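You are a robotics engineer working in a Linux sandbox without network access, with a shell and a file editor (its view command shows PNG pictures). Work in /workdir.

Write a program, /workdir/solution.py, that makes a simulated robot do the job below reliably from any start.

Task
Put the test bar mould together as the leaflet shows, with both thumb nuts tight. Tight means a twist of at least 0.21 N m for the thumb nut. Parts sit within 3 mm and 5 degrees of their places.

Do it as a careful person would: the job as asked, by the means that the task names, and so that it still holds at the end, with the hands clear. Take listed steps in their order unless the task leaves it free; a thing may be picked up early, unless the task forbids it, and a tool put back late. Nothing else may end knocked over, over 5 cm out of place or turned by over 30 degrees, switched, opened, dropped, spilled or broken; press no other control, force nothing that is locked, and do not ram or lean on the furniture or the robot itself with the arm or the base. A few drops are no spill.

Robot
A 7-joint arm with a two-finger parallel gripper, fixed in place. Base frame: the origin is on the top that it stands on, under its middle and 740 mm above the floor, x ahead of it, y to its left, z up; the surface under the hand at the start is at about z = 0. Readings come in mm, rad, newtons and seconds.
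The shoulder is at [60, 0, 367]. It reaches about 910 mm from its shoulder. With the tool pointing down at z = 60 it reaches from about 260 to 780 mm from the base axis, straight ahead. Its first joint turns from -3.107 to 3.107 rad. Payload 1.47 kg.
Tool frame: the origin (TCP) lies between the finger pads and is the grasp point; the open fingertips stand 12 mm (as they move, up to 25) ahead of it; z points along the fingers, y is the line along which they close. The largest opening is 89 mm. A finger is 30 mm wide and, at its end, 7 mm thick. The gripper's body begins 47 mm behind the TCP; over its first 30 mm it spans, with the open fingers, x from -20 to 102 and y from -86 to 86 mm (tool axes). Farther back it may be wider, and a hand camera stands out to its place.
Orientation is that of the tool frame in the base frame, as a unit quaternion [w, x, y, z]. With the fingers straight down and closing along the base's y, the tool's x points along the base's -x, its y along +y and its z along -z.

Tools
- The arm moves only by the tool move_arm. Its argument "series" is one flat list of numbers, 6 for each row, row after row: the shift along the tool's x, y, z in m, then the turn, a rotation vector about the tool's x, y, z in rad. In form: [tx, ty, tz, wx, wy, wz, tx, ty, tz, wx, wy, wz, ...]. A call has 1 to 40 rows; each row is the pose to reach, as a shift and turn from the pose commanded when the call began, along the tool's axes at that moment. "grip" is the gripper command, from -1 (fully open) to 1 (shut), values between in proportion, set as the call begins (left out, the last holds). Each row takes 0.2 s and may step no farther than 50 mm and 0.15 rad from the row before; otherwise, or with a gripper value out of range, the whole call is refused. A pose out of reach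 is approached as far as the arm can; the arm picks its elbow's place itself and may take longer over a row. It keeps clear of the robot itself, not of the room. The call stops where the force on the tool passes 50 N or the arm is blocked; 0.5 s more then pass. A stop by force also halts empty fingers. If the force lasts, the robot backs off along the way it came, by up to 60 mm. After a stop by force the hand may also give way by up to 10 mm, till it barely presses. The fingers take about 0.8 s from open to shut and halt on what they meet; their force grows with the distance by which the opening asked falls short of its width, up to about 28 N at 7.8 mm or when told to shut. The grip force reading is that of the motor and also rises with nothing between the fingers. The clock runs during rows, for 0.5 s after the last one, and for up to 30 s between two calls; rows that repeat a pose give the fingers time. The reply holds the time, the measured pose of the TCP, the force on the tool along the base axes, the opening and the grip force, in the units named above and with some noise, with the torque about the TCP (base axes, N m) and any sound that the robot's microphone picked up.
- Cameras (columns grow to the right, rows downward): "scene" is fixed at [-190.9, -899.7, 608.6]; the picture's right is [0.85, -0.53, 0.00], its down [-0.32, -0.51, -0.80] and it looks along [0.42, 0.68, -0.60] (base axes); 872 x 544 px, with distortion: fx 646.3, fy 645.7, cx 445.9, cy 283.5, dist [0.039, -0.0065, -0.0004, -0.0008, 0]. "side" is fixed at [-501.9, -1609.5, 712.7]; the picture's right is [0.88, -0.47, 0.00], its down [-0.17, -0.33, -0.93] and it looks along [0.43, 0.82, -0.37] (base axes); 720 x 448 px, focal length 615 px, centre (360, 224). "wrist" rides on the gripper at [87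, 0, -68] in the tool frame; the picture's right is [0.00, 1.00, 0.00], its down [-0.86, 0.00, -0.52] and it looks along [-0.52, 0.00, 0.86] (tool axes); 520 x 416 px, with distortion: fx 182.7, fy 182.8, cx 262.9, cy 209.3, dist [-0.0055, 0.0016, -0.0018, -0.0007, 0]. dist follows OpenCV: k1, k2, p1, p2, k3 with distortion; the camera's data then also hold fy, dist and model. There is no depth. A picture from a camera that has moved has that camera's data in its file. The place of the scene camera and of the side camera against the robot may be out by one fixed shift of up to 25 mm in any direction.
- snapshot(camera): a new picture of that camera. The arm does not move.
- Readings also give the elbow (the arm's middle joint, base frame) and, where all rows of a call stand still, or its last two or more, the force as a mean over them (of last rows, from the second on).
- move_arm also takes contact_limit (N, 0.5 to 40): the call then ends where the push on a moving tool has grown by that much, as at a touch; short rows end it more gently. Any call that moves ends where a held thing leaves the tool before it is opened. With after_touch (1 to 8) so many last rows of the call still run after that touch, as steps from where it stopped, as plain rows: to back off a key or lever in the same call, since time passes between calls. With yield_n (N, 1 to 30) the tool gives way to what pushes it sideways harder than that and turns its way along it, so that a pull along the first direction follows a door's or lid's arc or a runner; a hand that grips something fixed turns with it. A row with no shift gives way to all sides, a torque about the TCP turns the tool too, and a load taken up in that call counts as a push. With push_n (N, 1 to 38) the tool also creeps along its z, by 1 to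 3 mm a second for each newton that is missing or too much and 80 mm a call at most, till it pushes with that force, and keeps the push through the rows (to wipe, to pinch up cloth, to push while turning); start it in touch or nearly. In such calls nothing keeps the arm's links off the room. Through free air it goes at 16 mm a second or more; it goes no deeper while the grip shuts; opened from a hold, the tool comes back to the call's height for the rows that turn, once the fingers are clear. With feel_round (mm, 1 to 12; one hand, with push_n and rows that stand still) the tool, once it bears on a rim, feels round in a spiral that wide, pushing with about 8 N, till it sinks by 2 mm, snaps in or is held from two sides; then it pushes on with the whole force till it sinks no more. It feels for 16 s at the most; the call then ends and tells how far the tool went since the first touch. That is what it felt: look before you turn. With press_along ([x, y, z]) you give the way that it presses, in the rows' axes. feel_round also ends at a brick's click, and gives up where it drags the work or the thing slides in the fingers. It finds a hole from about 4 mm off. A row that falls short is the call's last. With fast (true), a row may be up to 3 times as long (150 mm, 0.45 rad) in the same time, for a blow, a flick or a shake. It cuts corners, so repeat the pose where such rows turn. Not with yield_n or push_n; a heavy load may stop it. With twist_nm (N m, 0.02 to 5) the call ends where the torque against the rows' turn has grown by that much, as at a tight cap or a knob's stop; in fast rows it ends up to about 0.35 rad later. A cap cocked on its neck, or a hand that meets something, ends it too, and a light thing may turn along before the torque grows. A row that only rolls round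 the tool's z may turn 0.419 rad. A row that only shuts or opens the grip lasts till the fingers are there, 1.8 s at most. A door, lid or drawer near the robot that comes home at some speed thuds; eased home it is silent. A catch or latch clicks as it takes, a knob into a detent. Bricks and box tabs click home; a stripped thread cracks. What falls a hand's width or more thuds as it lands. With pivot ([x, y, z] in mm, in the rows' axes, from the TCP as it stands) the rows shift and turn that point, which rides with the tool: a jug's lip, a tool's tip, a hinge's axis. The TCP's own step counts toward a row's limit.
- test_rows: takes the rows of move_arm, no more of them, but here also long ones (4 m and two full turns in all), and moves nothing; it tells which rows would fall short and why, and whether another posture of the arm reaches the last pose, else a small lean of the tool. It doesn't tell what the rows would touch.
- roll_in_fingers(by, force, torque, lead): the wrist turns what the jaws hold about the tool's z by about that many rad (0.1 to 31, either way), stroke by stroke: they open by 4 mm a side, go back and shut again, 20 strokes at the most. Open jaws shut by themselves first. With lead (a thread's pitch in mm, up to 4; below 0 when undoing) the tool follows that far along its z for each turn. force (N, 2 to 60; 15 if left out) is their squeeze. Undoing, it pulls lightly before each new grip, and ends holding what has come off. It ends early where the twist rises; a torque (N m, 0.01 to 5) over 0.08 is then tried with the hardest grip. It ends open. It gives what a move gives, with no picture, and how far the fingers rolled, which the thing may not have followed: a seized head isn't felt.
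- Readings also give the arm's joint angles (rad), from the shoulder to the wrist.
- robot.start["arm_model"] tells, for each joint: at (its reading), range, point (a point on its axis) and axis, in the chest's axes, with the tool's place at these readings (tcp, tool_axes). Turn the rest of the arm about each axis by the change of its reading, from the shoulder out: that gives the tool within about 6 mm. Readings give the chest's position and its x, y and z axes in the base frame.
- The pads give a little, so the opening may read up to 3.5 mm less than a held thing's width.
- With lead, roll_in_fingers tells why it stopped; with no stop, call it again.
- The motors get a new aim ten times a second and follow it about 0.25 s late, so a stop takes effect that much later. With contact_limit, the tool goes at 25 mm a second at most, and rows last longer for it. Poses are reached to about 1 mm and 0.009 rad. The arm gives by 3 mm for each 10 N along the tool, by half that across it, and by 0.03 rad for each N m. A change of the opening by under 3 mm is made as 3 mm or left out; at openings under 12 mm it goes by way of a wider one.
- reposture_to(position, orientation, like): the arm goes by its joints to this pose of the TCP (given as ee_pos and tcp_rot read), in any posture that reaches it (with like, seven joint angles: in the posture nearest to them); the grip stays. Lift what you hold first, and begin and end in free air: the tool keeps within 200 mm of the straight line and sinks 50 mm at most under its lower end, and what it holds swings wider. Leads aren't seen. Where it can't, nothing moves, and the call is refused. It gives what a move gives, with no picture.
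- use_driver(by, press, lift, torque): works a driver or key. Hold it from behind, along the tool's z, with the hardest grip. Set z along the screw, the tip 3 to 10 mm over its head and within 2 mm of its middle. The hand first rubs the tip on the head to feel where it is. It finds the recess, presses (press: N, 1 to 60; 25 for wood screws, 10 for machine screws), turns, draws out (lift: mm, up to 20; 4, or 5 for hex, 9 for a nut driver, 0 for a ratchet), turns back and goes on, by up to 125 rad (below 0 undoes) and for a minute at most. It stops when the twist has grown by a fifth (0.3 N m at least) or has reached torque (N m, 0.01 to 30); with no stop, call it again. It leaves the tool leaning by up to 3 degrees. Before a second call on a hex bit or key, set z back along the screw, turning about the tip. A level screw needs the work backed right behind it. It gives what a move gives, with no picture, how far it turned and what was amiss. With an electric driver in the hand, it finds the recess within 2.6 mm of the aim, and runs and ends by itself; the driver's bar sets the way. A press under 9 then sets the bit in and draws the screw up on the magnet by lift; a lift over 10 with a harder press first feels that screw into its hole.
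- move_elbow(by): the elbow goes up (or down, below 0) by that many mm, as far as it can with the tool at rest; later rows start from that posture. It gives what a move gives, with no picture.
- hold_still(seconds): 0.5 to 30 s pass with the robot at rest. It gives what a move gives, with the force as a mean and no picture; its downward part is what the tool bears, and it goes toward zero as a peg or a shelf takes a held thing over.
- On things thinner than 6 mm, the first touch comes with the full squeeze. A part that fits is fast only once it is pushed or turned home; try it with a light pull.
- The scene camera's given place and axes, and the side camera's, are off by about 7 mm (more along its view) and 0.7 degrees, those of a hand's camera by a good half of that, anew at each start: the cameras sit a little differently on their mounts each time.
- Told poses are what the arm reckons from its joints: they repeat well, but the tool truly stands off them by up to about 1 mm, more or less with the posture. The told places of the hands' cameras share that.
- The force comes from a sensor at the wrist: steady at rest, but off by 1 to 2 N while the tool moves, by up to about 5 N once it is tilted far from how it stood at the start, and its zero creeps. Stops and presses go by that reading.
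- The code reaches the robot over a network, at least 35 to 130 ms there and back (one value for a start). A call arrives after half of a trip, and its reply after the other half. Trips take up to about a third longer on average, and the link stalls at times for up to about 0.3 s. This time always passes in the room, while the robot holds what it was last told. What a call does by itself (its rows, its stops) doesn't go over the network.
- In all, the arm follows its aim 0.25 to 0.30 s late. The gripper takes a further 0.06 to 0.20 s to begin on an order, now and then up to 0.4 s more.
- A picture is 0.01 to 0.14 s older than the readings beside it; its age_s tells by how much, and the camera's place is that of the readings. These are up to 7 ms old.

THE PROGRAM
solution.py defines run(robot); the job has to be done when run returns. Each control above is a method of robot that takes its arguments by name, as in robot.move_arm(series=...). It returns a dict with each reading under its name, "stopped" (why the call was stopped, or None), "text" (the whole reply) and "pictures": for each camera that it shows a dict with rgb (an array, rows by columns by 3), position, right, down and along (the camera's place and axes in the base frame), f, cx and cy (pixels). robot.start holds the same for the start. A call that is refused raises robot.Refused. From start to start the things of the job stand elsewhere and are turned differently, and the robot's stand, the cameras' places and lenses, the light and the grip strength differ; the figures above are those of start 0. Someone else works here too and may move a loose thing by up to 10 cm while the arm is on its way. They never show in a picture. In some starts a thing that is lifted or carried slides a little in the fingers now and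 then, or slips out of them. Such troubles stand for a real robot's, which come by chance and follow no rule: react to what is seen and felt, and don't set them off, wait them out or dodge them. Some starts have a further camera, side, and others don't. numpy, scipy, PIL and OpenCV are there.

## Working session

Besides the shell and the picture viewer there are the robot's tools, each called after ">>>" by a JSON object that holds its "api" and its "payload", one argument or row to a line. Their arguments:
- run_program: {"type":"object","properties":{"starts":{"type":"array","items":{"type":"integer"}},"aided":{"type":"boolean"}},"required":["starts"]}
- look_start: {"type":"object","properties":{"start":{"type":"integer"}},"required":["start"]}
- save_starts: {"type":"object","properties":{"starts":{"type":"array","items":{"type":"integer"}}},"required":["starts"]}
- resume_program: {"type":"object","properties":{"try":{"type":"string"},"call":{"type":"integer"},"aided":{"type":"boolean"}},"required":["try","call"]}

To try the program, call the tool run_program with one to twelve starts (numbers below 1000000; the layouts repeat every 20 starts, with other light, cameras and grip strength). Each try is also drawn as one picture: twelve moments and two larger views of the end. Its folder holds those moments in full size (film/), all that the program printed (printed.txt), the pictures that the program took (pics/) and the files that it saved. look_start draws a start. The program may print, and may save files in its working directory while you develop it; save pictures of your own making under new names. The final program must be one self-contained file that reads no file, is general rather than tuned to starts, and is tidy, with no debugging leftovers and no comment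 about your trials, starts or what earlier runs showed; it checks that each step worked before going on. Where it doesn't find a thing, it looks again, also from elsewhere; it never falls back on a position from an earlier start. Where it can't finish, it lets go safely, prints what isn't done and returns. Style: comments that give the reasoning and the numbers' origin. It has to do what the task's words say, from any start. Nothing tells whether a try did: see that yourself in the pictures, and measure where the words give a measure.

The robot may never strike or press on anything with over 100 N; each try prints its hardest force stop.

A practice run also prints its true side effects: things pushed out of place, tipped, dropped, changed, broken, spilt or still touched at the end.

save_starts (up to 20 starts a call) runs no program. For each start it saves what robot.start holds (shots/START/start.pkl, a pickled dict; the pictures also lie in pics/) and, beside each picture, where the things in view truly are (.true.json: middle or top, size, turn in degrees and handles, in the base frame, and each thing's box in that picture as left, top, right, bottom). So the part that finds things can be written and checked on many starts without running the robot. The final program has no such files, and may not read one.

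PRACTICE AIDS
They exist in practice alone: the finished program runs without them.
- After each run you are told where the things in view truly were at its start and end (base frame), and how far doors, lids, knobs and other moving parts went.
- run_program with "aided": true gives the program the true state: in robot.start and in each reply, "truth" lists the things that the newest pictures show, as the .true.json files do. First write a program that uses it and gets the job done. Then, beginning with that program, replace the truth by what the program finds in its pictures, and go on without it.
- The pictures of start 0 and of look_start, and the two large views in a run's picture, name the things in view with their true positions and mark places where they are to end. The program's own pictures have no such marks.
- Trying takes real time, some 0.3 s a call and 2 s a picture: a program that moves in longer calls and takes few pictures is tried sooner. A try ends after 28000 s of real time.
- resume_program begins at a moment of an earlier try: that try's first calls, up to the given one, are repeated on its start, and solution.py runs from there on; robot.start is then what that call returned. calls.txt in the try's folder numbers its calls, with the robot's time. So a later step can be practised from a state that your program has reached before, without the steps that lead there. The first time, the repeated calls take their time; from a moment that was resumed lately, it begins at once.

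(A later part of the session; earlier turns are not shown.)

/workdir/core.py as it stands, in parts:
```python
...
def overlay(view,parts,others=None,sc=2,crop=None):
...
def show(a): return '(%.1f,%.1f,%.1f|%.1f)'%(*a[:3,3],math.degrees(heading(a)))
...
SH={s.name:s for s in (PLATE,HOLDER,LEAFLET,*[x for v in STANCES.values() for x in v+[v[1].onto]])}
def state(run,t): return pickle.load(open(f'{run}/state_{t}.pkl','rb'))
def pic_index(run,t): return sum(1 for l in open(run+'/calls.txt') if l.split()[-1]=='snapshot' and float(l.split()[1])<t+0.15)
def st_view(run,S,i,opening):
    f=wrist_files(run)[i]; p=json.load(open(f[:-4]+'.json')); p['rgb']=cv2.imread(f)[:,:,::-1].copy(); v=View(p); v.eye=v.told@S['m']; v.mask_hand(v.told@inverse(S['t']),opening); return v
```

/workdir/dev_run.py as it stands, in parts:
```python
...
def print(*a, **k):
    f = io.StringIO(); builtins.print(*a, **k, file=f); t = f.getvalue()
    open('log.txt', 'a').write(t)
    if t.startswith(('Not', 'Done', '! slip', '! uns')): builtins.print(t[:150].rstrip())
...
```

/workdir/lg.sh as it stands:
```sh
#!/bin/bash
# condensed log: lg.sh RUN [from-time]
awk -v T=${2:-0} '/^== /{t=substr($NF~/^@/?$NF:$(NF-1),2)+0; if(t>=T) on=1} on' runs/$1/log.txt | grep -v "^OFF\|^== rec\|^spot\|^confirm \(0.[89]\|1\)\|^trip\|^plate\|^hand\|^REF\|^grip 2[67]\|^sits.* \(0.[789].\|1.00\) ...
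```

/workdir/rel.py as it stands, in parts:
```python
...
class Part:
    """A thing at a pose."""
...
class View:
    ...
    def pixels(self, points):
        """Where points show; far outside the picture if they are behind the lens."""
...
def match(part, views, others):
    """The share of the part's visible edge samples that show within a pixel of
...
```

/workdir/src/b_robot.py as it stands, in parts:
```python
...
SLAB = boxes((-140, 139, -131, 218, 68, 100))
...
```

```bash
cd /workdir && cat src/c_parts.py && cat src/d_see.py
```

```text
# ----------------------------------------------------------------- the parts
# Sizes were measured in the hand camera's pictures. A part's frame has its
# origin in the middle of its underside and x along its length.

PLATE_TOP = 18.0
BAR_HEIGHT = 22.0
STUD_X = 77.0
DOWEL_Y = 62.0
SLOT_PITCH = 26.0
SHORT_PINS = ((40.0, -39.0), (15.0, -13.0), (-10.0, 13.0))
STUD_TOP, DOWEL_TOP, SHORT_PIN_TOP = 65.0, 53.0, 32.0
STRAP_TOP = 50.0
# A nut slips over its stud till it is this far above the strap; there its M6 thread begins.
THREAD_LENGTH, THREAD_PITCH = 6.0, 1.0
HOLDER_FLOOR, HOLDER_PITCH = 11.5, 32.0


def line(start, end, depth=0.0, spacing=4.0):
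    """Edge samples, as rows of place, direction and the depth of the side face below."""
    start, way = np.array(start, float), np.subtract(end, start, dtype=float)
    length = np.linalg.norm(way)
    count = max(2, round(length / spacing))
    margin = min(2.0, length * 0.36) / length
    shares = np.linspace(margin, 1 - margin, count)[:, None]
    return np.c_[start + shares * way, np.tile(way / length, (count, 1)), np.full(count, depth)]


def ring(x, y, z, radius, count=14, depth=0.0):
    a = np.arange(count) * 2 * PI / count
    return np.c_[x + radius * np.cos(a), y + radius * np.sin(a), np.full(count, z),
                 -np.sin(a), np.cos(a), np.zeros(count), np.full(count, depth)]


def outline(corners, z, depth, spacing=4.0):
    """The edges of a top face, counter-clockwise, so that outside is to their right."""
    return np.vstack([line((*a, z), (*b, z), depth, spacing)
                      for a, b in zip(corners, corners[1:] + corners[:1])])


def oblong(x, y):
    return [(-x, -y), (x, -y), (x, y), (-x, y)]


def uprights(x, y, low, high, spacing=4.0):
    return np.vstack([line((*c, low), (*c, high), 0, spacing) for c in oblong(x, y)])


def three_holes(z, radius):
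    return np.vstack([ring(x, 0, z, radius) for x in (-DOWEL_Y, 0, DOWEL_Y)])


def moved(edges, frame):
    return np.c_[carry(frame, edges[:, :3]), edges[:, 3:6] @ frame[:3, :3].T, edges[:, 6]]


class Shape:
    """A kind of thing. edges: what to see (the first group is searched for).
    solids: boxes to avoid. period: the turn after which it is the same again.
    colour: ranges for tint(). width, opening: the fingers on it and round it.
    depths, offsets: where they may take it, below its top and off its middle."""

    def __init__(self, name, edges, solids, period, colour=None, width=0.0, opening=0.0, depths=(), offsets=()):
        self.name, self.edges, self.solids, self.period = name, np.vstack(edges), solids, period
        self.sketch = edges[0][::1 + len(edges[0]) // 80]
        self.radius = np.hypot(*self.sketch[:, :2].T).max()
        self.colour, self.width, self.opening, self.depths = colour, width, opening, depths
        self.offsets = [0] + [sign * offset for offset in offsets for sign in (1, -1)]
        self.length, self.height = 2 * solids[0, 0, 0], highest(solids[:1])
        self.kind, self.size = self, (max(self.length, width), width, self.height)
        self.on_end = bool(self.height > 3 * self.length)

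    def alike(self, places):
        """Some (cost, pose) places, each also with the turns that leave the shape the same."""
        return [(cost, at @ pose(yaw=k * self.period)) for cost, at in places for k in range(round(2 * PI / self.period))]


class Tipped(Shape):
    """A part that has fallen over. Held across its y, a quarter turn that takes its
    +x end down leaves it in the stance `onto`, whose frame in its own is `turn`.
    With `crosswise`, the fingers have to change sides there."""

    def __init__(self, name, onto, period, depths, offsets=(), crosswise=False, marks=(), edges=None, solids=None):
        length, (width, height) = onto.size[2], onto.size[:2][::1 if crosswise else -1]
        x, y = length / 2, width / 2
        if edges is None:
            # The long parts' edges are slightly rounded, and so show 0.2 mm farther in.
            shown, spacing = ((x, y), 3) if onto.kind is BLOCK else ((x - 0.2, y - 0.2), 4)
            edges = [outline(oblong(*shown), height, height, spacing), *marks]
            if height > 15:
                edges += [outline(oblong(*shown), 0, 0), uprights(*shown, 0, height)]
            solids = boxes((-x, x, -y, y, 0, height))
        # The fingers open wider round a tall part, which may lean.
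        super().__init__(name, edges, solids, period, onto.colour, width, max(width + 11, height / 5), depths, offsets)
        self.kind, self.onto, self.size = onto.kind, onto, (length, width, height)
        self.turn = pose(x, 0, height / 2) @ tilted(-PI / 2) @ pose(yaw=crosswise * PI / 2)


def assembled(parts):
    """The plate as one shape with the (shape, seat) parts that are in place. Only
    bars and straps sit snugly enough for their edges to tell where it is."""
    mould = copy.copy(PLATE)
    for shape, seat in parts:
        mould.solids = joined(mould.solids, seat @ shape.solids)
        if shape in (BAR, STRAP):
            mould.edges = np.vstack([mould.edges, moved(shape.edges, seat)])
    return mould


def slotted_outline():
    corners = [(-74.8, -17), (74.8, -17), (74.8, 16.3)]
    for x in np.arange(2, -3, -1) * SLOT_PITCH:
        corners += [(x + 4.2, 16.3), (x + 4.2, 11), (x - 4.2, 11), (x - 4.2, 16.3)]
    return corners + [(-74.8, 16.3)]


def pin_boxes(places, top):
    return boxes(*[(x - 3, x + 3, y - 3, y + 3, PLATE_TOP, top) for x, y in places])


STUDS = [(x, 0) for x in (-STUD_X, STUD_X)]
DOWELS = list(itertools.product((-STUD_X, STUD_X), (-DOWEL_Y, DOWEL_Y)))
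# Against the beige table, steel is a little blue; so are the dividers, and lighter too.
GREY, CREAM = ((-0.14, 0.03), (0.04, 0.25)), ((-0.14, 0.05), (0.0, 0.2), (0.0, 2))
BLUE, RED, BRASS = ((-2, -0.2), (0.3, 2)), ((0.45, 3), (-0.4, 0.3)), ((-0.08, 0.3), (-1.2, -0.2))
# Colours that tell a part by themselves: the hue (the angle from redder towards bluer), its
# spread and the least strength. The nearest other colour, the wooden holder's, has a hue of -0.9.
VIVID = {BLUE: (2.3, 0.5, 0.4), RED: (0.0, 0.45, 0.35), BRASS: (-1.5, 0.35, 0.27)}
PLATE = Shape("base plate", [outline(oblong(105, 80), PLATE_TOP, PLATE_TOP)],
              joined(boxes((-105, 105, -80, 80, 0, PLATE_TOP)), pin_boxes(STUDS, STUD_TOP),
                     pin_boxes(DOWELS, DOWEL_TOP), pin_boxes(SHORT_PINS, SHORT_PIN_TOP)), PI, GREY)
BAR = Shape("end bar", [outline(slotted_outline(), BAR_HEIGHT, BAR_HEIGHT), three_holes(BAR_HEIGHT, 3.5)],
            boxes((-74.8, 74.8, -17, 16.3, 0, BAR_HEIGHT)), 2 * PI, GREY, 34, 46, (18, 12), (8, 16, 26, 40))
STRAP = Shape("clamp strap", [outline(oblong(74.8, 17), 10, 10), three_holes(10, 3.7)],
              boxes((-74.8, 74.8, -17, 17, 0, 10)), PI, BLUE, 34, 46, (8.3,), (8, 16, 26, 40, 55))
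DIVIDER = Shape("divider", [outline(oblong(65, 2.9), 22, 22), uprights(65, 2.9, 5, 22, 6),
                            line((-65, -2, 0), (-65, 2, 0)), line((65, -2, 0), (65, 2, 0))],
                boxes((-65, 65, -2.9, 2.9, 0, 22)), PI, CREAM, 6, 15, (12, 7), (7, 21, 32, 45, 56))
BLOCK = Shape("stop block", [outline(oblong(9, 9), 38, 38, 3), outline(oblong(9, 9), 0, 0, 3), uprights(9, 9, 0, 38)],
              boxes((-9, 9, -9, 9, 0, 38)), PI / 2, RED, 18, 30, (13.5, 9, 28), (4, 7))
NUT = Shape("thumb nut", [ring(0, 0, 18, 13.35, 28, 12), ring(0, 0, 18, 2.9)],
            boxes((-12, 12, -12, 12, 0, 18)), PI / 6, BRASS, 27, 40, (12, 16))
HOLDER = Shape("divider holder", [outline(oblong(50, 85), 19, 19)],
               boxes((-50, 50, -85, 85, 0, HOLDER_FLOOR), (-50, -40, -85, 85, 0, 19), (40, 50, -85, 85, 0, 19)), PI)
# Any straight edge in the room resembles one divider, but not the row in the holder.
IN_HOLDER = [pose(0, k * HOLDER_PITCH, HOLDER_FLOOR) for k in (0, -1, 1, -2, 2)]
ROW = Shape("row of dividers", [np.vstack([moved(edges, at) for at in IN_HOLDER]) for edges in (DIVIDER.sketch, DIVIDER.edges[len(DIVIDER.sketch):])],
            joined(*[at @ DIVIDER.solids for at in IN_HOLDER]), PI, CREAM)
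# The leaflet is a 420 x 306 mm card that leans back at 60 degrees on a 193 mm
# foot; its origin is in the middle of its lower edge, y away from the reader.
LEAFLET_FACE = tilted(0, PI / 3)
LEAFLET_CORNERS = carry(LEAFLET_FACE, [(-210, 0, 0), (210, 0, 0), (210, 306, 0), (-210, 306, 0)])
LEAFLET = Shape("leaflet", [np.vstack([line(a, b, 0, 20 if a[2] == b[2] else 35) for a, b in
                                       zip(LEAFLET_CORNERS, np.roll(LEAFLET_CORNERS, 1, 0))])],
                joined(LEAFLET_FACE @ boxes((-210, 210, 0, 306, -3, 0)), boxes((-180, 180, 95, 195, 0, 150))),
                2 * PI)


def on_its_side(shape):
    """The hand can't roll a long part about its length, so that takes two turns,
    by way of standing it on end."""
    on_end = Tipped(shape.name + " on end", shape, PI, [shape.length / 2 + more for more in (15, -5, -25)])
    return Tipped(shape.name + " on its side", on_end, PI, [min(shape.width, 20) - less for less in (1, 2, 3)],
                  (10, 20, 32, 45), crosswise=True)


def across(x, z, edges):
    """Level edges, stood up across a lying part's axis."""
    return moved(edges, pose(x, 0, z) @ tilted(PI / 2))


# A block's lower end shows by its hole, and by a seam 16 mm from it.
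LYING_BLOCK = Tipped("lying stop block", BLOCK, 2 * PI, (16.5, 12, 8), (4, 8),
                     marks=[across(19, 9, ring(0, 0, 0, 3.3)), across(3, 9, outline(oblong(9, 9), 0, 0, 2))])
UPTURNED_BLOCK = Tipped("upturned stop block", LYING_BLOCK, PI / 2, (34, 26, 14), marks=[ring(0, 0, 38, 3.3)])
# A nut is a head, 27 by 12 mm, on a collar, 14 by 6 mm.
LYING_NUT = Tipped("thumb nut on its rim", NUT, 2 * PI, (23, 20), (3,),
                   edges=[np.vstack([across(x, 13.5, ring(0, 0, 0, r, round(2 * r))) for x, r in rings])
                          for rings in ([(-9, 13.5), (3, 13.5), (9, 7)], [(-9, 3.2), (9, 3.2)])],
                   solids=boxes((-9, 3, -11, 11, 2.5, 24.5), (-9, 3, -3, 3, 0, 27), (3, 9, -6, 6, 7.5, 19.5)))
UPTURNED_NUT = Tipped("upturned thumb nut", LYING_NUT, PI / 6, (11, 9),
                      edges=[ring(0, 0, 12, 13.5, 28, 12), ring(0, 0, 18, 7, 14, 6), ring(0, 0, 18, 3.2)],
                      solids=boxes((-12, 12, -12, 12, 0, 12), (-6, 6, -6, 6, 12, 18)))
# The ways in which each kind can come to lie after a fall.
STANCES = {**{shape: [shape, on_its_side(shape)] for shape in (BAR, DIVIDER, STRAP)},
           BLOCK: [BLOCK, LYING_BLOCK, UPTURNED_BLOCK], NUT: [NUT, LYING_NUT, UPTURNED_NUT]}
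FLAT_DIVIDER = STANCES[DIVIDER][1]
# The pitch at which a stance can also rest: a nut leaning on its rim and collar.
LEANING = {LYING_NUT: [math.atan2(6, 6.5)]}
# Where else a thing may be when its outline fits roughly: the other way round, or
# the dividers with one edge taken for the other.
MISTAKES = {BAR: [pose(yaw=PI)], LYING_BLOCK: [pose(yaw=PI)], ROW: [pose(0, y) for y in (-6, -3, 3, 6)]}


class Part:
    """A thing at a pose."""

    def __init__(self, shape, at):
        self.shape, self.at = shape, at

    @property
    def solids(self):
        return self.at @ self.shape.solids


def solids_of(parts):
    return joined(*[part.solids for part in parts])


def seats():
    """The leaflet's steps: each shape with its seats in the plate's frame. The
    bars' slots (their +y side) face the middle."""
    ends = [(STUD_X, PI / 2), (-STUD_X, -PI / 2)]
    on_bars = PLATE_TOP + BAR_HEIGHT
    return [(BAR, [pose(x, 0, PLATE_TOP, yaw) for x, yaw in ends]),
            (DIVIDER, [pose(0, k * SLOT_PITCH, PLATE_TOP) for k in range(-2, 3)]),
            (BLOCK, [pose(x, y, PLATE_TOP) for x, y in SHORT_PINS]),
            (STRAP, [pose(x, 0, on_bars, yaw) for x, yaw in ends]),
            (NUT, [pose(x, 0, STRAP_TOP) for x, _ in ends])]


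# -------------------------------------------------------------------- seeing

# Contrast is taken relative to the lightness, so that an edge counts the same in
# light and shade; this offset keeps the grain of dark areas down.
DARK = 20.0
CUBE_CORNERS = list(itertools.product((-1, 1), repeat=3))
CUBE_EDGES = np.vstack([np.roll(np.linspace((-1, y, z), (1, y, z), 120), k, 1) for y, z in oblong(1, 1) for k in range(3)])


class View:
    """A picture with its camera. `solids` are the boxes that block its sight."""

    def __init__(self, picture):
        self.rgb = np.asarray(picture["rgb"])
        left, _, right = np.linalg.svd(np.array([picture[k] for k in ("right", "down", "along")], float).T)
        self.told = np.eye(4)
        self.told[:3, :3], self.told[:3, 3] = left @ right, picture["position"]
        self.eye, self.tool, self.to_arm = self.told, None, None
        self.focal = np.array([picture["f"], picture.get("fy", picture["f"])], float)
        self.centre = np.array([picture["cx"], picture["cy"]], float)
        self.lens = np.array(picture.get("dist", [0] * 5), float)
        # Channels: lightness, redness, blueness. Colour has half the grain of
        # lightness, and under glare it alone tells steel from the table.
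        red, green, blue = cv2.split(cv2.GaussianBlur(self.rgb.astype(np.float32), (0, 0), 0.6))
        self.image = np.dstack([(red + green + blue) / 3, 2.2 * (red - green), 2.2 * (blue - green)])
        dx, dy = (cv2.Sobel(self.image, -1, *order, scale=1 / 8) / (self.image[..., :1] + DARK)
                  for order in ((1, 0), (0, 1)))
        self.tensor = np.dstack([(dx * dx).sum(2), (dx * dy).sum(2), (dy * dy).sum(2)])
        # The pixels that show the scene, and those of them that no known edge runs through.
        self.clear, self.fresh = np.ones((2, *self.rgb.shape[:2]), np.uint8)

    def mask_hand(self, tool, opening):
        self.tool = tool
        self.clear[:] = 1
        self.mask(tool @ joined(BODY, finger_boxes(opening)))

    def mask(self, solids):
        """Leave out the pixels that boxes near the camera cover."""
        height, width = self.clear.shape
        grid = np.stack(np.meshgrid(np.arange(1, width, 3), np.arange(1, height, 3)), -1)
        sights = np.c_[((grid - self.centre) / self.focal).reshape(-1, 2), np.ones(grid[..., 0].size)]
        covered = hidden(self.eye[:3, 3], carry(self.eye, sights * 250), solids)
        clear = cv2.resize((~covered).reshape(grid.shape[:2]).astype(np.uint8), (width, height),
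                           interpolation=cv2.INTER_NEAREST)
        self.clear &= cv2.erode(clear, np.ones((3, 3), np.uint8))

    def silhouette(self, solids, margin):
        """The pixels that some boxes cover, and those within a margin of them."""
        covered = np.zeros_like(self.clear)
        for corners in (self.pixels(carry(box, CUBE_CORNERS)) for box in solids):
            if corners.min() > -1e4:
                cv2.fillConvexPoly(covered, cv2.convexHull(corners.round().astype(np.int32)), 1)
        return cv2.dilate(covered, np.ones((2 * margin + 1,) * 2))

    def only(self, colour, known, solids):
        """This view for finding something new of a colour, among some solids: without the edges
< truncated lines 278-327 >
...e-9)
            strength = np.maximum(0, np.sqrt(np.abs(xx + yy - along)) - 1.5 * np.sqrt(along) - 0.008)
            maps.append(cv2.dilate(strength / (strength + 0.03), np.ones((2, 2))))
        return seen, np.array(maps, np.float32) * seen

    def edges(self, part, reach, others):
        """Look for the part's visible edges within `reach` pixels. Gives their
        places on the part, the pixels and normals found, and a weight for each
        (0 where no edge shows)."""
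        rows = part.shape.edges
        points = carry(part.at, rows[:, :3])
        at = self.pixels(points)
        along = self.pixels(carry(part.at, rows[:, :3] + 0.5 * rows[:, 3:6])) - at
        size = np.linalg.norm(along, axis=1, keepdims=True) + 1e-9
        normal = np.c_[-along[:, 1], along[:, 0]] / size
        steps = np.arange(-reach - 0.75, reach + 0.8, 0.25)
        window = at[:, None] + normal[:, None] * steps[:, None]
        # A side face seen as a sliver blurs its two edges into one: skip those.
        sliver = ((self.pixels(carry(part.at, rows[:, :3] - rows[:, 6:] * [0, 0, 1])) - at) * normal).sum(1)
        seen = (self.sample(self.clear, window).all(1) & (size[:, 0] > 0.05) & ~((sliver > 0.4) & (sliver < 2.5))
                & ~hidden(self.eye[:3, 3], points, joined(part.solids, others)))
        if not seen.any():
            return rows[:0, :3], at[:0], normal[:0], np.zeros(0)
        at, normal, window, sliver = at[seen], normal[seen], window[seen], sliver[seen]
        slope, contrast = self.slopes(window, (along / size)[seen])
        # Where a side face shows, its lower edge follows the upper one: the pair
        # tells the two apart.
        lower = self.slopes(window + (normal * sliver[:, None])[:, None], (along / size)[seen])[1]
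        merit = contrast / (contrast + 0.06) + 0.7 * (sliver[:, None] > 0.4) * lower / (lower + 0.06)
        steps = steps[2:-2]
        peak = (slope[:, 1:-1] >= slope[:, :-2]) & (slope[:, 1:-1] > slope[:, 2:])
        merit = (merit * np.minimum(1, contrast / 0.05) * np.exp(-(steps / reach) ** 2 / 2))[:, 1:-1] * peak
        index, best = np.arange(len(at)), merit.argmax(1)
        before, top, after = (slope[index, best + k] for k in range(3))
        offset = steps[best + 1] + 0.25 * np.clip((before - after) / (2 * (before - 2 * top + after) - 1e-9), -1, 1)
        # Grain gives contrasts up to about 0.03; real edges mostly exceed 0.08.
        weight = np.clip((contrast[index, best + 1] - 0.03) / 0.05, 0, 1) * peak[index, best]
        return rows[seen, :3], at + normal * offset[:, None], normal, weight

    def slopes(self, window, along):
        """The change of colour over one pixel along rows of quarter-pixel steps,
        plain and relative to the lightness."""
        profile = sum(self.sample(self.image, window + k * along[:, None]) for k in (-1, 0, 1)) / 3
        slope = np.linalg.norm(profile[:, 4:] - profile[:, :-4], axis=2)
        return slope, slope / (profile[:, 2:-2, 0] + DARK)


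def match(part, views, others):
    """The share of the part's visible edge samples that show within a pixel of
    where they should, and how many are visible."""
    hits = count = 0
    for view in views:
        places, found, normal, weight = view.edges(part, 1.5, others)
        if len(places):
            due = view.pixels(carry(part.at, places))
            hit, fresh = np.abs(((due - found) * normal).sum(1)) < 1, view.sample(view.fresh, due[None])[0] > 0
            hits, count = hits + (weight * hit)[fresh].sum(), count + fresh.sum()
    return hits / max(count, 1), count


def spill(part, views):
    """Of the pixels on and round a part that have its vivid colour, the share that it
    leaves unexplained. Up to 20 of them may be grain."""
    if part.shape.colour not in VIVID:
        return 0
    on, around = (sum(int((view.patches & view.silhouette(part.solids, margin)).sum()) for view in views) for margin in (2, 15))
    return 1 - on / (around + 20)


def splashes(views, centre, radius, others):
    """The places within a square, on the table or the mould, at which some views
    agree that a small thing has their vivid colour; the two clearest."""
    ticks, found = np.arange(-radius, radius, 4.0), []
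    for z in (10, 30, 55):
        grid, seen, coloured = np.stack(np.meshgrid(centre[0] + ticks, centre[1] + ticks, z), -1)[:, :, 0], 0.5, 0
        for view in views:
            pixels = view.pixels(grid)
            sees = view.sample(view.clear, pixels) > 0
            sees[sees] = ~hidden(view.eye[:3, 3], grid[sees], others)
            seen, coloured = seen + sees, coloured + sees * view.sample(view.patches, pixels)
        score = cv2.blur(coloured / seen, (4, 4)) - cv2.blur(coloured / seen, (25, 25))
        found.append(np.c_[grid[score > 0.35], score[score > 0.35]])
    found = np.vstack(found)
    return thinned(found[:, :3], -found[:, 3], 80, 2)[0]


def tint(part, views, others):
    """How much redder, bluer and lighter than the table round it a part's top is."""
    top = carry(part.solids[0], ring(0, 0, 1, 0.6, 8)[:, :3])
    # A part over the table's level may lie on the mould, which hides the table near it.
    table = ring(*part.at[:2, 3], 0, part.shape.length / 2 + (45 if part.at[2, 3] < 14 else 110), 24)[:, :3]
    medians = []
    for points in (top, table):
        colours = []
        for view in views:
            pixels = view.pixels(points)[None]
            seen = (view.sample(view.clear, pixels)[0] > 0) & ~hidden(view.eye[:3, 3], points, others)
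            colours.append(view.sample(view.rgb, pixels)[0, seen])
        logs = np.log(np.vstack(colours) + 4.0)
        medians.append(np.median(np.c_[logs[:, ::2] - logs[:, 1:2], logs[:, 1]], 0) if len(logs) else np.full(3, np.nan))
    return medians[0] - medians[1]


def right_colour(part, views, others):
    return all(low < value < high for value, (low, high) in zip(tint(part, views, others), part.shape.colour))


def fit(parts, views, spread, others, reaches=(4, 2.5, 1.5, 1.5), mount=None):
    """Move the parts till their edges lie on those in the views (robust
    Gauss-Newton). `spread` is how far each may be off in its own six axes.
    With `mount`, the camera's seat on the hand is solved for as well and
    returned, and each view may be off as much as the arm's readings are."""
    spreads = [spread] * len(parts)
    if mount is not None:
        spreads += [(0.8, 0.8, 0.8, 0.006, 0.006, 0.006)] + [(0.4, 0.4, 0.4, 0.001, 0.001, 0.001)] * len(views)
    stiffness = np.maximum(np.concatenate(spreads), 1e-5) ** -2.0
    state = np.zeros((len(spreads), 6))
    origins = [part.at for part in parts]

    def apply():
        for part, origin, six in zip(parts, origins, state):
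            part.at = origin @ twist(six)
        for view, six in zip(views, state[len(parts) + 1:]):
            view.eye = view.told @ mount @ twist(state[len(parts)] + six)

    apply()
    for reach in reaches:
        found = [(i, j, view.edges(part, reach, joined(others, solids_of(p for p in parts if p is not part))))
                 for i, part in enumerate(parts) for j, view in enumerate(views)]
        for _ in range(3):
            normal_matrix, gradient = np.diag(stiffness), stiffness * state.ravel()
            for i, j, (places, pixels, normal, weight) in found:
                view, to_eye = views[j], inverse(views[j].eye) @ parts[i].at
                local = carry(to_eye, places)
                miss = ((view.pixels(carry(parts[i].at, places)) - pixels) * normal).sum(1)
                pull = np.c_[normal, -(normal * local[:, :2]).sum(1) / local[:, 2]] * view.focal[0] / local[:, 2:]
                slopes = np.zeros((len(miss), len(state), 6))
                slopes[:, i] = np.c_[pull @ to_eye[:3, :3], np.cross(places, pull @ to_eye[:3, :3])]
                if mount is not None:
                    slopes[:, len(parts)] = slopes[:, len(parts) + 1 + j] = -np.c_[pull, np.cross(local, pull)]
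                slopes = slopes.reshape(len(miss), state.size)
                # Samples on one edge err together, so each counts as good to 0.6 px only.
                weight = weight / (1 + (miss / (0.3 * reach)) ** 2) / 0.6 ** 2
                normal_matrix = normal_matrix + slopes.T @ (slopes * weight[:, None])
                gradient = gradient + slopes.T @ (weight * miss)
            state -= np.linalg.solve(normal_matrix, gradient).reshape(-1, 6)
            apply()
    return None if mount is None else mount @ twist(state[len(parts)])


def refit(part, views, spread, others, starts, good):
    """Fit a part from the first of some poses and, unless a `good` share of its
    edges then match, from the others too. Gives the share at the best pose."""
    tried = []
    for part.at in starts:
        fit([part], views, spread, others)
        share, count = match(part, views, others)
        # The first pose is the likeliest; another has to beat it by more than the
        # half-dozen samples that may match by chance.
        tried.append((share - (0.02 + 6 / (count + 1)) * bool(tried), share, part.at))
        if tried[0][1] > good:
            break
    _, share, part.at = max(tried, key=lambda entry: entry[0])
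    return share


class EdgeField:
    """How clearly some views show an edge, in each direction, at the points of a
    grid: a square round a place and a margin round that, at some heights."""

    def __init__(self, views, centre, radius, margin, heights, others, cell):
        self.centre, self.heights, self.cell = centre, heights, cell
        self.size, self.margin = 2 * round(radius / cell) + 1, math.ceil(margin / cell) + 1
        ticks = (np.arange(self.size + 2 * self.margin) - self.size // 2 - self.margin) * cell
        self.maps = np.zeros((13, len(heights), len(ticks), len(ticks)), np.float32)
        for level, z in enumerate(heights):
            grid = np.stack(np.meshgrid(centre[0] + ticks, centre[1] + ticks, z), -1)[:, :, 0]
            seen = strength = 0
            for view in views:
                sees, shows = view.edge_maps(grid, others)
                seen, strength = seen + sees, strength + shows
            # What no view sees counts as a faint edge.
            self.maps[:12, level] = (strength + 0.05) / (seen + 0.2)
        # The 13th map is for steep edges.
        self.maps[12] = self.maps[:12].max(0)

    def best(self, sketch, attitudes, most):
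        """The best (score, pose) pairs for a sketch at some attitudes: it is slid over
        the maps, and lifted as far as they reach."""
        size = self.size
        best, best_lift, best_attitude = np.zeros((3, size, size), np.float32)
        for index, attitude in enumerate(attitudes):
            rows = moved(sketch, attitude)
            cells = np.round(rows[:, :2] / self.cell).astype(int) + self.margin
            levels = np.abs(rows[:, 2:3] - self.heights).argmin(1)
            turns = np.round(np.arctan2(rows[:, 4], rows[:, 3]) * 12 / PI).astype(int) % 12
            lifts = len(self.heights) - levels.max()
            scores = np.zeros((lifts, size, size), np.float32)
            for (x, y), level, turn in zip(cells, levels, np.where(np.abs(rows[:, 5]) > 0.45, 12, turns)):
                scores += self.maps[turn, level:level + lifts, y:y + size, x:x + size]
            better = scores.max(0) > best
            chosen = scores[:, better]
            best[better], best_lift[better], best_attitude[better] = chosen.max(0), chosen.argmax(0), index
        peaks = np.argwhere(best == cv2.dilate(best, np.ones((7, 7))))
        return [(best[y, x], pose(*(self.centre + (np.array([x, y]) - size // 2) * self.cell), best_lift[y, x] * self.cell)
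                 @ attitudes[int(best_attitude[y, x])]) for y, x in peaks[np.argsort(-best[tuple(peaks.T)])[:most]]]


def headings(shape, span, cell):
    """Turns up to a span, so close together that a shape's ends move by about a cell and a half."""
    return np.linspace(0, span, math.ceil(span * (shape.radius / cell + 2) / 1.6), endpoint=False)


def seek(shape, views, centre, radius, others, cell=2.0, most=8):
    """The likeliest poses of a shape that stands on the table, within a square round `centre`."""
    field = EdgeField(views, centre, radius, shape.radius, np.unique(shape.sketch[:, 2].round(1)), others, cell)
    return [at for _, at in field.best(shape.sketch, [pose(yaw=yaw) for yaw in headings(shape, shape.period, cell)], most)]


def seek_fallen(shape, field, leaning):
    """The likeliest poses of a shape that may lie on something and, if asked, lean
    on it. Small parts look much the same at many headings, so each sector has its say."""
    length, width, height = shape.size
    # The steps move the ends and the sides by 4 mm; nothing here holds an end up by over 55.
    pitches = np.arange(0, min(0.95, 55 / length), 8 / length)
    rolls = np.arange(0, 0.65, 9 / max(width, height))
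    tilts = [(sign * pitch, side * roll) for pitch, roll in itertools.product(pitches, rolls)
             for sign in ((1, -1) if pitch and shape.period > PI else (1,)) for side in ((1, -1) if roll else (1,))]
    found, sketch = [], shape.sketch[::1 + len(shape.sketch) // 40]
    at_rest = [([(pitch, 0)], shape.period) for pitch in (0, *LEANING.get(shape, []))]
    for group, span in at_rest + [(tilts[1:], 2 * PI)] * leaning:
        rested = [at_height(tilted(*tilt), shape.solids, 0) for tilt in group]
        sectors = np.array_split(headings(shape, span, field.cell), math.ceil(span / 0.8))
        guesses = [guess for yaws in sectors
                   for guess in field.best(sketch, [pose(yaw=yaw) @ at for yaw in yaws for at in rested], 3)]
        found += [at for _, at in sorted(guesses, key=lambda guess: -guess[0])[:10]]
    return found


def mount_by_fingers(views):
    """A first guess at how far the camera sits off its told place: the shift
    that lays the outline of the open, black fingers on that in the pictures."""
    half = FULL_OPENING / 2
    rims = [((-12, half, 11), (12, half, 11), (0, 0, 1)), ((-14, half, 8), (-14, half, -20), (-1, 0, 0)),
            ((15, half + 3, 11.5), (15, half + 7, 11.5), (0, 0, 1)), ((15, half + 8, 9), (15, half + 8, -4), (0, 1, 0))]
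    rim = np.vstack([np.c_[np.linspace(a, b, 6), np.tile(out, (6, 1))] for a, b, out in rims])
    rim = np.vstack([rim, rim * [1, -1, 1, 1, -1, 1]])
    view = views[0]
    # The fingers are the only thing that is dark in every picture.
    lightness = np.log(np.max([v.image[..., 0] for v in views], 0) + DARK)
    shift = np.zeros(3)
    for step in (2.2, 0.3):
        shifts = shift + step * np.array(list(itertools.product(range(-9, 10), repeat=3)))
        outside, inside = (view.sample(lightness, view.pixels(
            carry(view.tool, rim[:, :3] + side * (0.6 + step / 2) * rim[:, 3:])
            - (shifts @ view.told[:3, :3].T)[:, None])) for side in (1, -1))
        shift = shifts[(outside - inside).sum(1).argmax()]
    return pose(*shift)
```

```bash
cd /workdir && cat > t54.py <<'E'
import sys
from core import *
run='runs/049_start62'
S=state(run,'1334.1'); 
i=pic_index(run,1334.1)-1
v=st_view(run,S,i,40)
nut=[Part(SH[n],a) for n,a in S['lost']]
print([(p.shape.name,show(p.at)) for p in nut])
one=[Part(SH[p[0]],p[1]) for p in S['one'] if p]
print([(p.shape.name,show(p.at)) for p in one]); print([(n,show(a)) for n,a in S['loose']])
p=nut[-1]
u=v.pixels(p.at[None,:3,3])[0].astype(int)
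a=overlay(v,[p],sc=1)
b=overlay(v,[p],sc=8,crop=(u[0]-30,u[1]-26,u[0]+30,u[1]+26))
cv2.imwrite('v/a.png',np.hstack([a,b]))
print(match(p,[v],SLAB))
E
python3 t54.py
```

```text
[('thumb nut on its rim', '(413.1,-106.1,0.0|54.8)')]
[('base plate', '(239.0,48.7,0.0|-90.1)'), ('leaflet', '(493.6,94.7,-0.0|-85.4)'), ('divider holder', '(146.8,-192.0,0.0|111.5)')]
[('thumb nut', '(83.1,-354.1,-0.0|10.0)')]
(np.float64(0.4279243605477469), np.int64(56))
```

View /workdir/v/a.png

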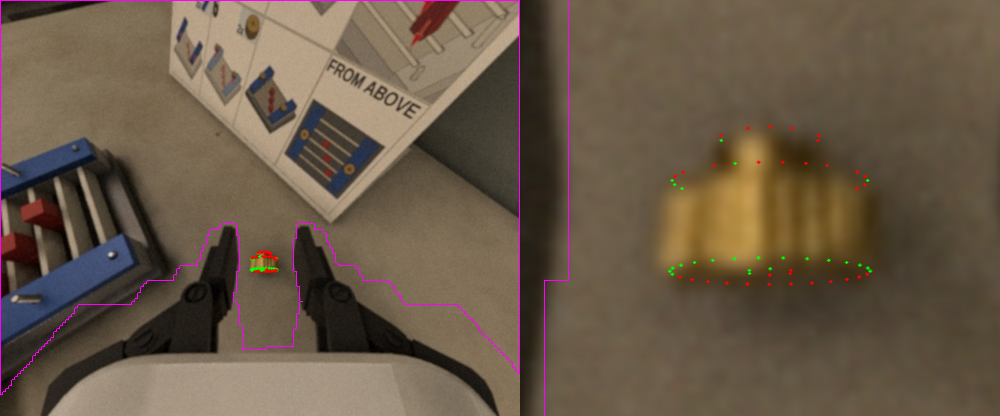

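```bash
cd /workdir && W=220 ./lg.sh 049_start74 0 | sed 's/AIM[^|]*|//' | tail -75
```

```text
recognise stop block [385.  71.] 3 []
  true [([387, 52, 21], -28, 38)] found []
glimpse stop block [399.  53.  30.]
recognise stop block [399.  53.] 3 []
  true [([387, 52, 21], -28, 38)] found []
glimpse stop block [394.  52.  30.]
recognise stop block [394.  52.] 3 []
  true [([387, 52, 21], -28, 38)] found []
glimpse stop block [383.  58.  10.]
recognise stop block [383.  58.] 3 []
  true [([387, 52, 21], -28, 38)] found []
glimpse stop block [306. -74.  55.]
recognise stop block [306. -74.] 3 []
  true [([387, 52, 21], -28, 38)] found []
TA: no stop block was found
== setback @1997.8 
recognise stop block [385.  71.] 3 []
  true [([387, 52, 21], -28, 38)] found []
glimpse stop block [391.  53.  30.]
recognise stop block [391.  53.] 3 []
  true [([387, 52, 21], -28, 38)] found []
glimpse stop block [398.  52.  30.]
recognise stop block [398.  52.] 3 []
  true [([387, 52, 21], -28, 38)] found []
glimpse stop block [383.  58.  10.]
recognise stop block [383.  58.] 3 []
  true [([387, 52, 21], -28, 38)] found []
glimpse stop block [338. -74.  55.]
recognise stop block [338. -74.] 3 []
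  true [([387, 52, 21], -28, 38)] found []
TA: no stop block was found
== setback @2172.2 
recognise stop block [385.  71.] 3 []
  true [([387, 52, 21], -28, 38)] found []
glimpse stop block [391.  53.  30.]
recognise stop block [391.  53.] 3 []
  true [([387, 52, 21], -28, 38)] found []
glimpse stop block [398.  52.  30.]
recognise stop block [398.  52.] 3 []
  true [([387, 52, 21], -28, 38)] found []
glimpse stop block [383.  58.  10.]
recognise stop block [383.  58.] 3 []
  true [([387, 52, 21], -28, 38)] found []
TA: no stop block was found
== setback @2330.6 
recognise stop block [385.  71.] 3 []
  true [([387, 52, 21], -28, 38)] found []
glimpse stop block [395.  53.  30.]
recognise stop block [395.  53.] 3 []
  true [([387, 52, 21], -28, 38)] found []
glimpse stop block [394.  52.  30.]
recognise stop block [394.  52.] 3 []
  true [([387, 52, 21], -28, 38)] found []
glimpse stop block [383.  58.  10.]
recognise stop block [383.  58.] 3 []
  true [([387, 52, 21], -28, 38)] found []
TA: no stop block was found
== setback @2486.9 
recognise stop block [385.  71.] 3 []
  true [([387, 52, 21], -28, 38)] found []
glimpse stop block [391.  53.  30.]
recognise stop block [391.  53.] 3 []
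  true [([387, 52, 21], -28, 38)] found []
glimpse stop block [394.  52.  30.]
recognise stop block [394.  52.] 3 []
  true [([387, 52, 21], -28, 38)] found []
glimpse stop block [383.  58.  10.]
recognise stop block [383.  58.] 3 []
  true [([387, 52, 21], -28, 38)] found []
glimpse stop block [354. -98.  55.]
recognise stop block [354. -98.] 3 []
  true [([387, 52, 21], -28, 38)] found []
TA: no stop block was found
== setback @2651.2 
Not done: the stop blocks, clamp straps, thumb nuts (it went wrong twelve times).
```

```bash
cd /workdir && cat src/f_plan.py
```

```text
# ------------------------------------------------------------------ planning

# (cost, pitch) of the hand on a part: upright is best.
PITCHES = [(8 * pitch ** 2, pitch) for pitch in (0, 0.15, -0.15, 0.3, -0.3, 0.5, -0.5, 0.7, -0.7, 0.9, -0.9)]
# For a quarter turn, the hand leans one way to take the part and the other way to put
# it down. It can lean farther, and sees more, with the camera on its upper side.
LEANS = [(0, 1.0), (0.3, 0.85), (0.5, 1.12), (0.8, 0.7), (0.8, -0.57), (1.2, -0.72), (1.3, -0.45), (1.5, -0.1), (1.5, 0)]
# Points on a finger's pad, from the middle of its tip.
PAD = np.array([(x, 0, -z) for x in range(-15, 16) for z in range(25)], float)

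# The part, its pose as the hold sees it, the tool's pose in its frame, and
# the pose in the plate's frame to bring it to.
Plan = collections.namedtuple("Plan", "part start hold goal")


@functools.lru_cache(maxsize=None)
def holds(shape, turning):
    """The ways to hold a shape, as (cost, tool pose in its frame): deep and in the middle is best."""
    found, half_length = [], shape.size[0] / 2
    behind_pads = np.array([box for box in hand_boxes(shape.width) if box[2, 3] < -20])
    for (rank, depth), offset, (cost, pitch) in itertools.product(enumerate(shape.depths), shape.offsets,
                                                                  LEANS if turning else PITCHES):
        # A pitched fingertip leads with a corner; what counts is where the pad bears.
        tips = pointing_down(0, 0, shape.height - depth + 15 * abs(math.sin(pitch)), PI * (turning and pitch <= 0), pitch)
        points = carry(tips, PAD)
        shift = shape.solids[0, 0, 3] + offset - points[points[:, 2] < shape.height, 0].mean()
        if turning:
            # The pads must not stand out beyond the end that goes down.
            shift = min(shift, half_length - 1.5 - points[:, 0].max())
        hold = shifted(tips, x=shift) @ pose(z=-tip_ahead(shape.width))
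        cost += 0.6 * rank + (offset / (0.2 * shape.length)) ** 2
        if turning:
            # The pads' area on the part; a nut offers only its middle half. The longer the
            # part and the farther off its middle, the more it takes to keep it from swinging.
            flat = (0.5 if shape.kind is NUT else 1, 1, 1)
            bite = (np.abs(carry(inverse(shape.solids[0]), points + [shift, 0, 0])) < flat).all(1).sum()
            if bite < min(0.65 * shape.size[0], 25 + 6 * abs(offset)) or clearance(hold @ behind_pads, shape.solids) < 2:
                continue
            found.append((cost + 30 / bite, hold))
        else:
            # A part that is not the same after a half turn can be held from either end.
            found += [(cost, pose(yaw=turn) @ hold) for turn in ((0, PI) if shape.period > PI else (0,))]
    return found


def backed_off(tool):
    """The pose 25 mm higher from which open fingers get round a part: not straight
    above if the part leans, since they have to move along its sides."""
    up = np.array([0, 0, 1]) - tool[2, 1] * tool[:3, 1]
    return shifted(tool, *(25 * up / np.linalg.norm(up)))


class Planner:
    """Chooses how to take a part so that it can also be put where it belongs."""

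    def __init__(self, arm, scene):
        self.arm, self.scene = arm, scene
        self.shunned = []  # tool poses at which something went wrong

    def effort(self, tool, hand, others, *onward):
        """The cost of coming down to a tool pose and going on from there; infinite
        if the hand would touch something or the arm can't do it."""
        if lowest(tool @ hand) < 0.5 or lowest(tool @ joined(BODY, CAMERA)) < 6:
            return math.inf
        entry = backed_off(tool)
        top = at_height(entry, hand, max(self.scene.headroom() + 25, lowest(entry @ hand)))
        way = [tool, blend(tool, entry, 0.5), entry, blend(entry, top, 0.3), top] + steps_through([tool, *onward], 40, 0.3)
        gap = min(min(clearance(t @ hand, others, 6), clearance(t @ hand, stand_boxes(t), 6) - 0.5) for t in way)
        if gap < 1:
            return math.inf
        failed = sum(distance(tool, other) < 20 and angle_between(tool, other) < 0.2 for other in self.shunned)
        return ((6 - gap) / 3) ** 2 + self.arm.strain(top, tool, *onward) + 4 * failed

    def best_places(self, shape, places, frame, hold, others):
        """Of some places (cost, pose in a frame) for a shape, those that are easiest to reach with a hold."""
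        hand, rated = hand_boxes(shape.opening, shape.width), []
        options = [(cost + self.arm.strain(frame @ at @ hold), cost, at) for cost, at in places
                   if clearance(frame @ at @ hold @ hand, others, 2) >= 1]
        # The strain at the place itself is quick to reckon, and the effort is never less.
        for least, cost, at in sorted(options, key=lambda option: option[0]):
            if least < min([effort + 1 for effort, _ in rated], default=math.inf):
                rated.append((cost + self.effort(frame @ at @ hold, hand, others), at))
        return sorted((pair for pair in rated if pair[0] < math.inf), key=lambda pair: pair[0])[:2]

    def choose(self, parts, goals, turning=False):
        """The cheapest plan that takes one of some like parts to one of the goals
        (cost, pose in the plate's frame), or None: a best-first search."""
        shape, scene = parts[0].shape, self.scene
        order, refused = itertools.count(), set()

        def allowed(tool):
            if tool.tobytes() in refused or not self.arm.allows(tool):
                refused.add(tool.tobytes())
            return tool.tobytes() not in refused

        def with_goal(plan):
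            return [(more, plan._replace(goal=goal)) for more, goal in
                    self.best_places(shape, goals, scene.plate.at, plan.hold, scene.around(*parts))]

        def with_part(plan):
            return [(more, plan._replace(part=part, start=start)) for part in parts for more, start in
                    self.best_places(shape, shape.alike([(0, part.at)]), np.eye(4), plan.hold, scene.around(part))]

        # A plan is filled in step by step: the hold, then the end that offers less choice.
        queue = sorted((cost, next(order), Plan(None, None, hold, None)) for cost, hold in holds(shape, turning))
        while queue:
            cost, _, plan = heapq.heappop(queue)
            steps = []
            if plan.goal is None and (plan.part or len(goals) <= 12):
                steps = with_goal(plan)
            elif plan.part is None:
                steps = with_part(plan)
            elif allowed(scene.plate.at @ plan.goal @ plan.hold) and allowed(plan.start @ plan.hold):
                print('plan %.1f' % cost, shape.name, show(plan.start), six(inverse(pointing_down(0, 0, 0, 0)) @ plan.hold), show(plan.goal), len(refused))  #dev
                return plan
            for more, step in steps:
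                heapq.heappush(queue, (cost + more, next(order), step))
        return None

    def spare_places(self, part, turning=False):
        """Free places on the table to set a part down at, turned or as it is, as goals.
        Best are those with room for a leaning hand, at an easy reach and near."""
        scene, spots, costs = self.scene, [], []
        others = joined(FOOT, SLAB, scene.around(part))
        for spot in itertools.product(range(0, 700, 25), range(-600, 600, 25)):
            reach = math.hypot(*(spot - SHOULDER[:2]))
            if 250 < reach < 620 and cv2.pointPolygonTest(self.arm.table, spot, True) > 10:
                room = clearance(pose(*spot) @ boxes((-1, 1, -1, 1, 0, 100)), others, 130)
                spots.append(spot)
                costs.append(abs(reach - 420) / 100 + ((130 - room) / 50) ** 2 + math.hypot(*(spot - part.at[:2, 3])) / 400)
        shape, turn = (part.shape.onto, inverse(part.shape.turn)) if turning else (part.shape, np.eye(4))
        places = [(cost + self.next_turn(shape, at, others), inverse(scene.plate.at) @ at @ turn)
                  for spot, cost in zip(*thinned(np.array(spots), np.array(costs), 70, 5))
                  for at in (pose(*spot, 0, yaw) for yaw in np.arange(8) * PI / 4) if clearance(at @ shape.solids, others) > 20]
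        return [place for place in places if place[0] < math.inf]

    def slots(self, part):
        """The bars' free slots, as goals at which a flat divider stands on end, 4 mm into one."""
        scene, on_end = self.scene, part.shape.onto
        stands = [(0, seat @ pose(end * (DIVIDER.length - on_end.length - 1) / 2))
                  for seat in scene.vacant(DIVIDER, dict(seats())[DIVIDER]) for end in (1, -1)]
        places = [(self.next_turn(on_end, scene.plate.at @ at, scene.around(part)), at) for _, at in stands]
        return [(cost, at @ inverse(part.shape.turn)) for cost, at in on_end.alike(places) if cost < math.inf]

    def next_turn(self, shape, at, others):
        """What it would cost to take a part from a pose for the next turn that it needs."""
        if not isinstance(shape, Tipped):
            return 0
        hand, hold = hand_boxes(shape.opening), min(holds(shape, True), key=lambda pair: pair[0])[1]
        return min(self.effort(at @ pose(yaw=yaw) @ hold, hand, others) for yaw in ((0,) if shape.period > PI else (0, PI)))

    def shifts(self, part):
        """Ways to slide a part, as (cost, shift): to where it has room round it and is within reach."""
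        # What it rests on is no obstacle.
        body, found = shifted(part.solids, z=3), []
        others = joined(FOOT, self.scene.solids(part))
        others = others[[clearance(body, box[None]) > -1 for box in others]]
        least = min(2, clearance(body, others)) - 0.5
        for length, way in itertools.product((15, 35, 60, 110, 170), np.arange(16) * PI / 8):
            shift = length * np.array([math.cos(way), math.sin(way)])
            end, rooms = part.at[:2, 3] + shift, [clearance(shifted(body, *step), others) for step in np.linspace(shift, 0 * shift, 8)]
            reach = math.hypot(*(end - SHOULDER[:2]))
            if min(rooms) > least and cv2.pointPolygonTest(self.arm.table, end.tolist(), True) > -15:
                found.append((length / 100 + ((30 - rooms[0]) / 8) ** 2 + max(0, reach - 630, 230 - reach) / 10
                              + max(0, 25 - clearance(shifted(body, *shift, 50), SLAB)) / 4, shift))
        return sorted(found, key=lambda pair: pair[0])[:4]

    def drag(self, part):
        """For a part that the fingers can't take where it lies: the pose, in its frame, of
        the shut fingers on its top, and the shift to draw it by. They may lean, with a
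        corner on it, to reach farther."""
        hand, others, options = hand_boxes(0), self.scene.around(part), []
        out = part.at[:2, 3] - SHOULDER[:2]
        for (cost, shift), share, pitch, turn in itertools.product(
                self.shifts(part), (0, 0.35, -0.35, 0.6, -0.6), (0, 0.4, 0.7, 0.9, 1.05), np.arange(4) * PI / 2):
            tool = (pointing_down(*carry(part.solids[0], [share, 0, 1]), math.atan2(out[1], out[0]) + turn, pitch)
                    @ pose(15 * (pitch > 0), 0, -tip_ahead(0)))
            options.append((cost + 3 * share ** 2 + pitch + self.effort(tool, hand, others, shifted(tool, *shift)), tool, shift))
        for cost, tool, shift in sorted(options, key=lambda option: option[0]):
            if cost < math.inf and self.arm.allows(tool):
                return inverse(part.at) @ tool, shift
        raise Setback("the fingers can't get at the %s" % part.shape.name)

    def stroke(self, seat):
        """The tool poses between which to roll a nut: upright, with the fingertips 3 mm
        over its seat, and as far apart as the arm has room for."""
        hand, others, options = hand_boxes(NUT.opening), self.scene.solids(), []
        for yaw, length in itertools.product(np.arange(12) * PI / 6, (2.8, 2.0, 1.2)):
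            start = self.scene.plate.at @ seat @ pointing_down(0, 0, 3 + tip_ahead(NUT.width), yaw)
            end = start @ pose(yaw=length)
            options.append((self.effort(start, hand, others, end) - length, start, end))
        for cost, start, end in sorted(options, key=lambda option: option[0]):
            # Near its column, the robot wants more room for the camera at some headings.
            if cost < math.inf and all(map(self.arm.allows, [start, *steps_through([start, end], 1, 0.35)])):
                print('stroke %.1f' % cost, show(start), show(end))  #dev
                return start, end
        raise Setback("the hand has no room to turn the nut")
```

```bash
cd /workdir && W=220 ./lg.sh 049_start74 0 | sed 's/AIM[^|]*|//' | grep -n "inject" | tail -3;  W=220 ./lg.sh 049_start74 0 | sed 's/AIM[^|]*|//' | awk '/inject stop/{on=1} on' | head -24; cat t41.py; ls runs/049_start74/rec_* | sort -t_ -k3 -n | head -12
```

```text
41:inject stop block [0 0] [263. -86.  94.] in plate [37. 23.]
63:inject stop block [0.5  0.57] [ 348. -214.   97.] in plate [164. 108.]
82:inject stop block [0 0] [385.  72.  64.] in plate [-121.  145.]
inject stop block [0 0] [263. -86.  94.] in plate [37. 23.]
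TA: the part has left the fingers
== setback @510.3 
! dropped stop block [263. -86.  94.]
recognise stop block [263. -86.] 3 [('42', 'p block', '0.84', '[237.80 -80.47 39.16|-0.053 -0.514 -0.010]')]
  true [([233, -81, 47], 180, 119)] found [233. -80.  47.]
plan 6.9 lying stop block (237.8,-80.5,39.2|0.2) [9.60 0 -30.63|0.777 0 -3.044] (-249.8,184.4,-0.0|0.1) 0
grip 18.5 [ 0.2 -0.6  0.4] [1.10 0.24 1.03|0.004 -0.006 -0]
plan 0.3 lying stop block (425.0,200.0,0.0|-90.0) [-11.64 0 -27.63|0 1.000 0] (-240.8,184.4,19.0|-90.8) 0
TA: the lying stop block lies differently than planned for
== setback @611.9 
plan 0.3 lying stop block (423.3,204.8,0.0|-90.5) [-11.64 0 -27.63|0 1.000 0] (-240.8,184.4,19.0|-90.8) 0
grip 18.5 [ 0.6 -1.5  2.1] [-1.97 0.21 0.22|-0.001 -0 -0.004]
recognise stop block [425. 200.] 3 [('79', 'p block', '0.97', '[424.96 198.73 -0.37|-0 -0 1.573]'), ('31', 'p block', '0.79', '[424.94 198.72 -0.41|-0 -0 1.575]')]
  true [([425, 197, 19], 90, 0)] found [425. 199.  19.]
plan 2.1 stop block (425.0,198.7,0.0|0.1) [2.06 0 -57.32|0 -0.300 0] (40.0,-39.0,18.0|90.0) 0
grip 18.5 [ 0.3 -1.4  0.6] [-0.59 -1.01 2.14|-0.001 -0.003 0]
 hand [0.11 -0.32 -0.12|0 0.001 0] 1.00 33 plate [1.17 1.75 1.27|0.001 -0.003 -0.003] 0.89 212
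 down -0.7 in short -0.7 [ 0.  -1.1  0.3] [-0.01 0.50 -0.69|-0.004 -0 -0] True
== stop block @695.3 
plan 2.7 stop block (258.9,-451.8,-0.0|-40.8) [2.70 0 -58.13|0 -0.500 0] (15.0,-13.0,18.0|0.0) 0
grip 18.5 [ 0.5 -1.3  0.7] [-0.15 0.10 2.13|0.007 -0.005 0]
inject stop block [0.5  0.57] [ 348. -214.   97.] in plate [164. 108.]
TA: the part has left the fingers
from t26 import *
def rec(run,t):
    run='runs/'+run; S=state(run,t); sc=scene_of(S); k,n,c,r,e,T=pickle.load(open('%s/rec_%.1f.pkl'%(run,t),'rb'))
    i=pic_index(run,t+0.11); V=[st_view(run,S,j,S['opening']) for j in range(i-n,i)]
    kind=SH[k]; T={tuple(t['centre']):t for X in T for t in X if kind.name.split()[-1] in t['name']}
    known=[carry(p.at,[0,0,kind.height/2]) for p in sc.loose]+[carry(sc.plate.at@a,[0,0,kind.height/2]) for _,a in sc.placed]
    T=[t for c_,t in T.items() if min([np.linalg.norm(k-c_) for k in known],default=99)>5]
    return sc,kind,V,c,r,e and Part(SH[e[0]],e[1]),T
if __name__=='__main__':
    rows=[]
    for a in sys.argv[1:]:
        run,t=a.split('@'); sc,kind,V,c,r,e,T=rec(run,float(t)); print(a,[(t['centre'],t['yaw'],t.get('tilt')) for t in T],[v.eye[:3,3].round() for v in V])
        R=debug(sc,kind,V,c,r,4)
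        rows.append(sheet(V,R[:1],sc,T[0]['centre'] if T else (*c,20),50,4))
    cv2.imwrite('v/a.png',np.vstack(rows))
runs/049_start74/rec_529.2.pkl
runs/049_start74/rec_653.1.pkl
runs/049_start74/rec_739.1.pkl
runs/049_start74/rec_862.4.pkl
runs/049_start74/rec_949.8.pkl
runs/049_start74/rec_976.6.pkl
runs/049_start74/rec_1011.8.pkl
runs/049_start74/rec_1055.4.pkl
runs/049_start74/rec_1096.0.pkl
runs/049_start74/rec_1116.3.pkl
runs/049_start74/rec_1143.3.pkl
runs/049_start74/rec_1177.3.pkl
```

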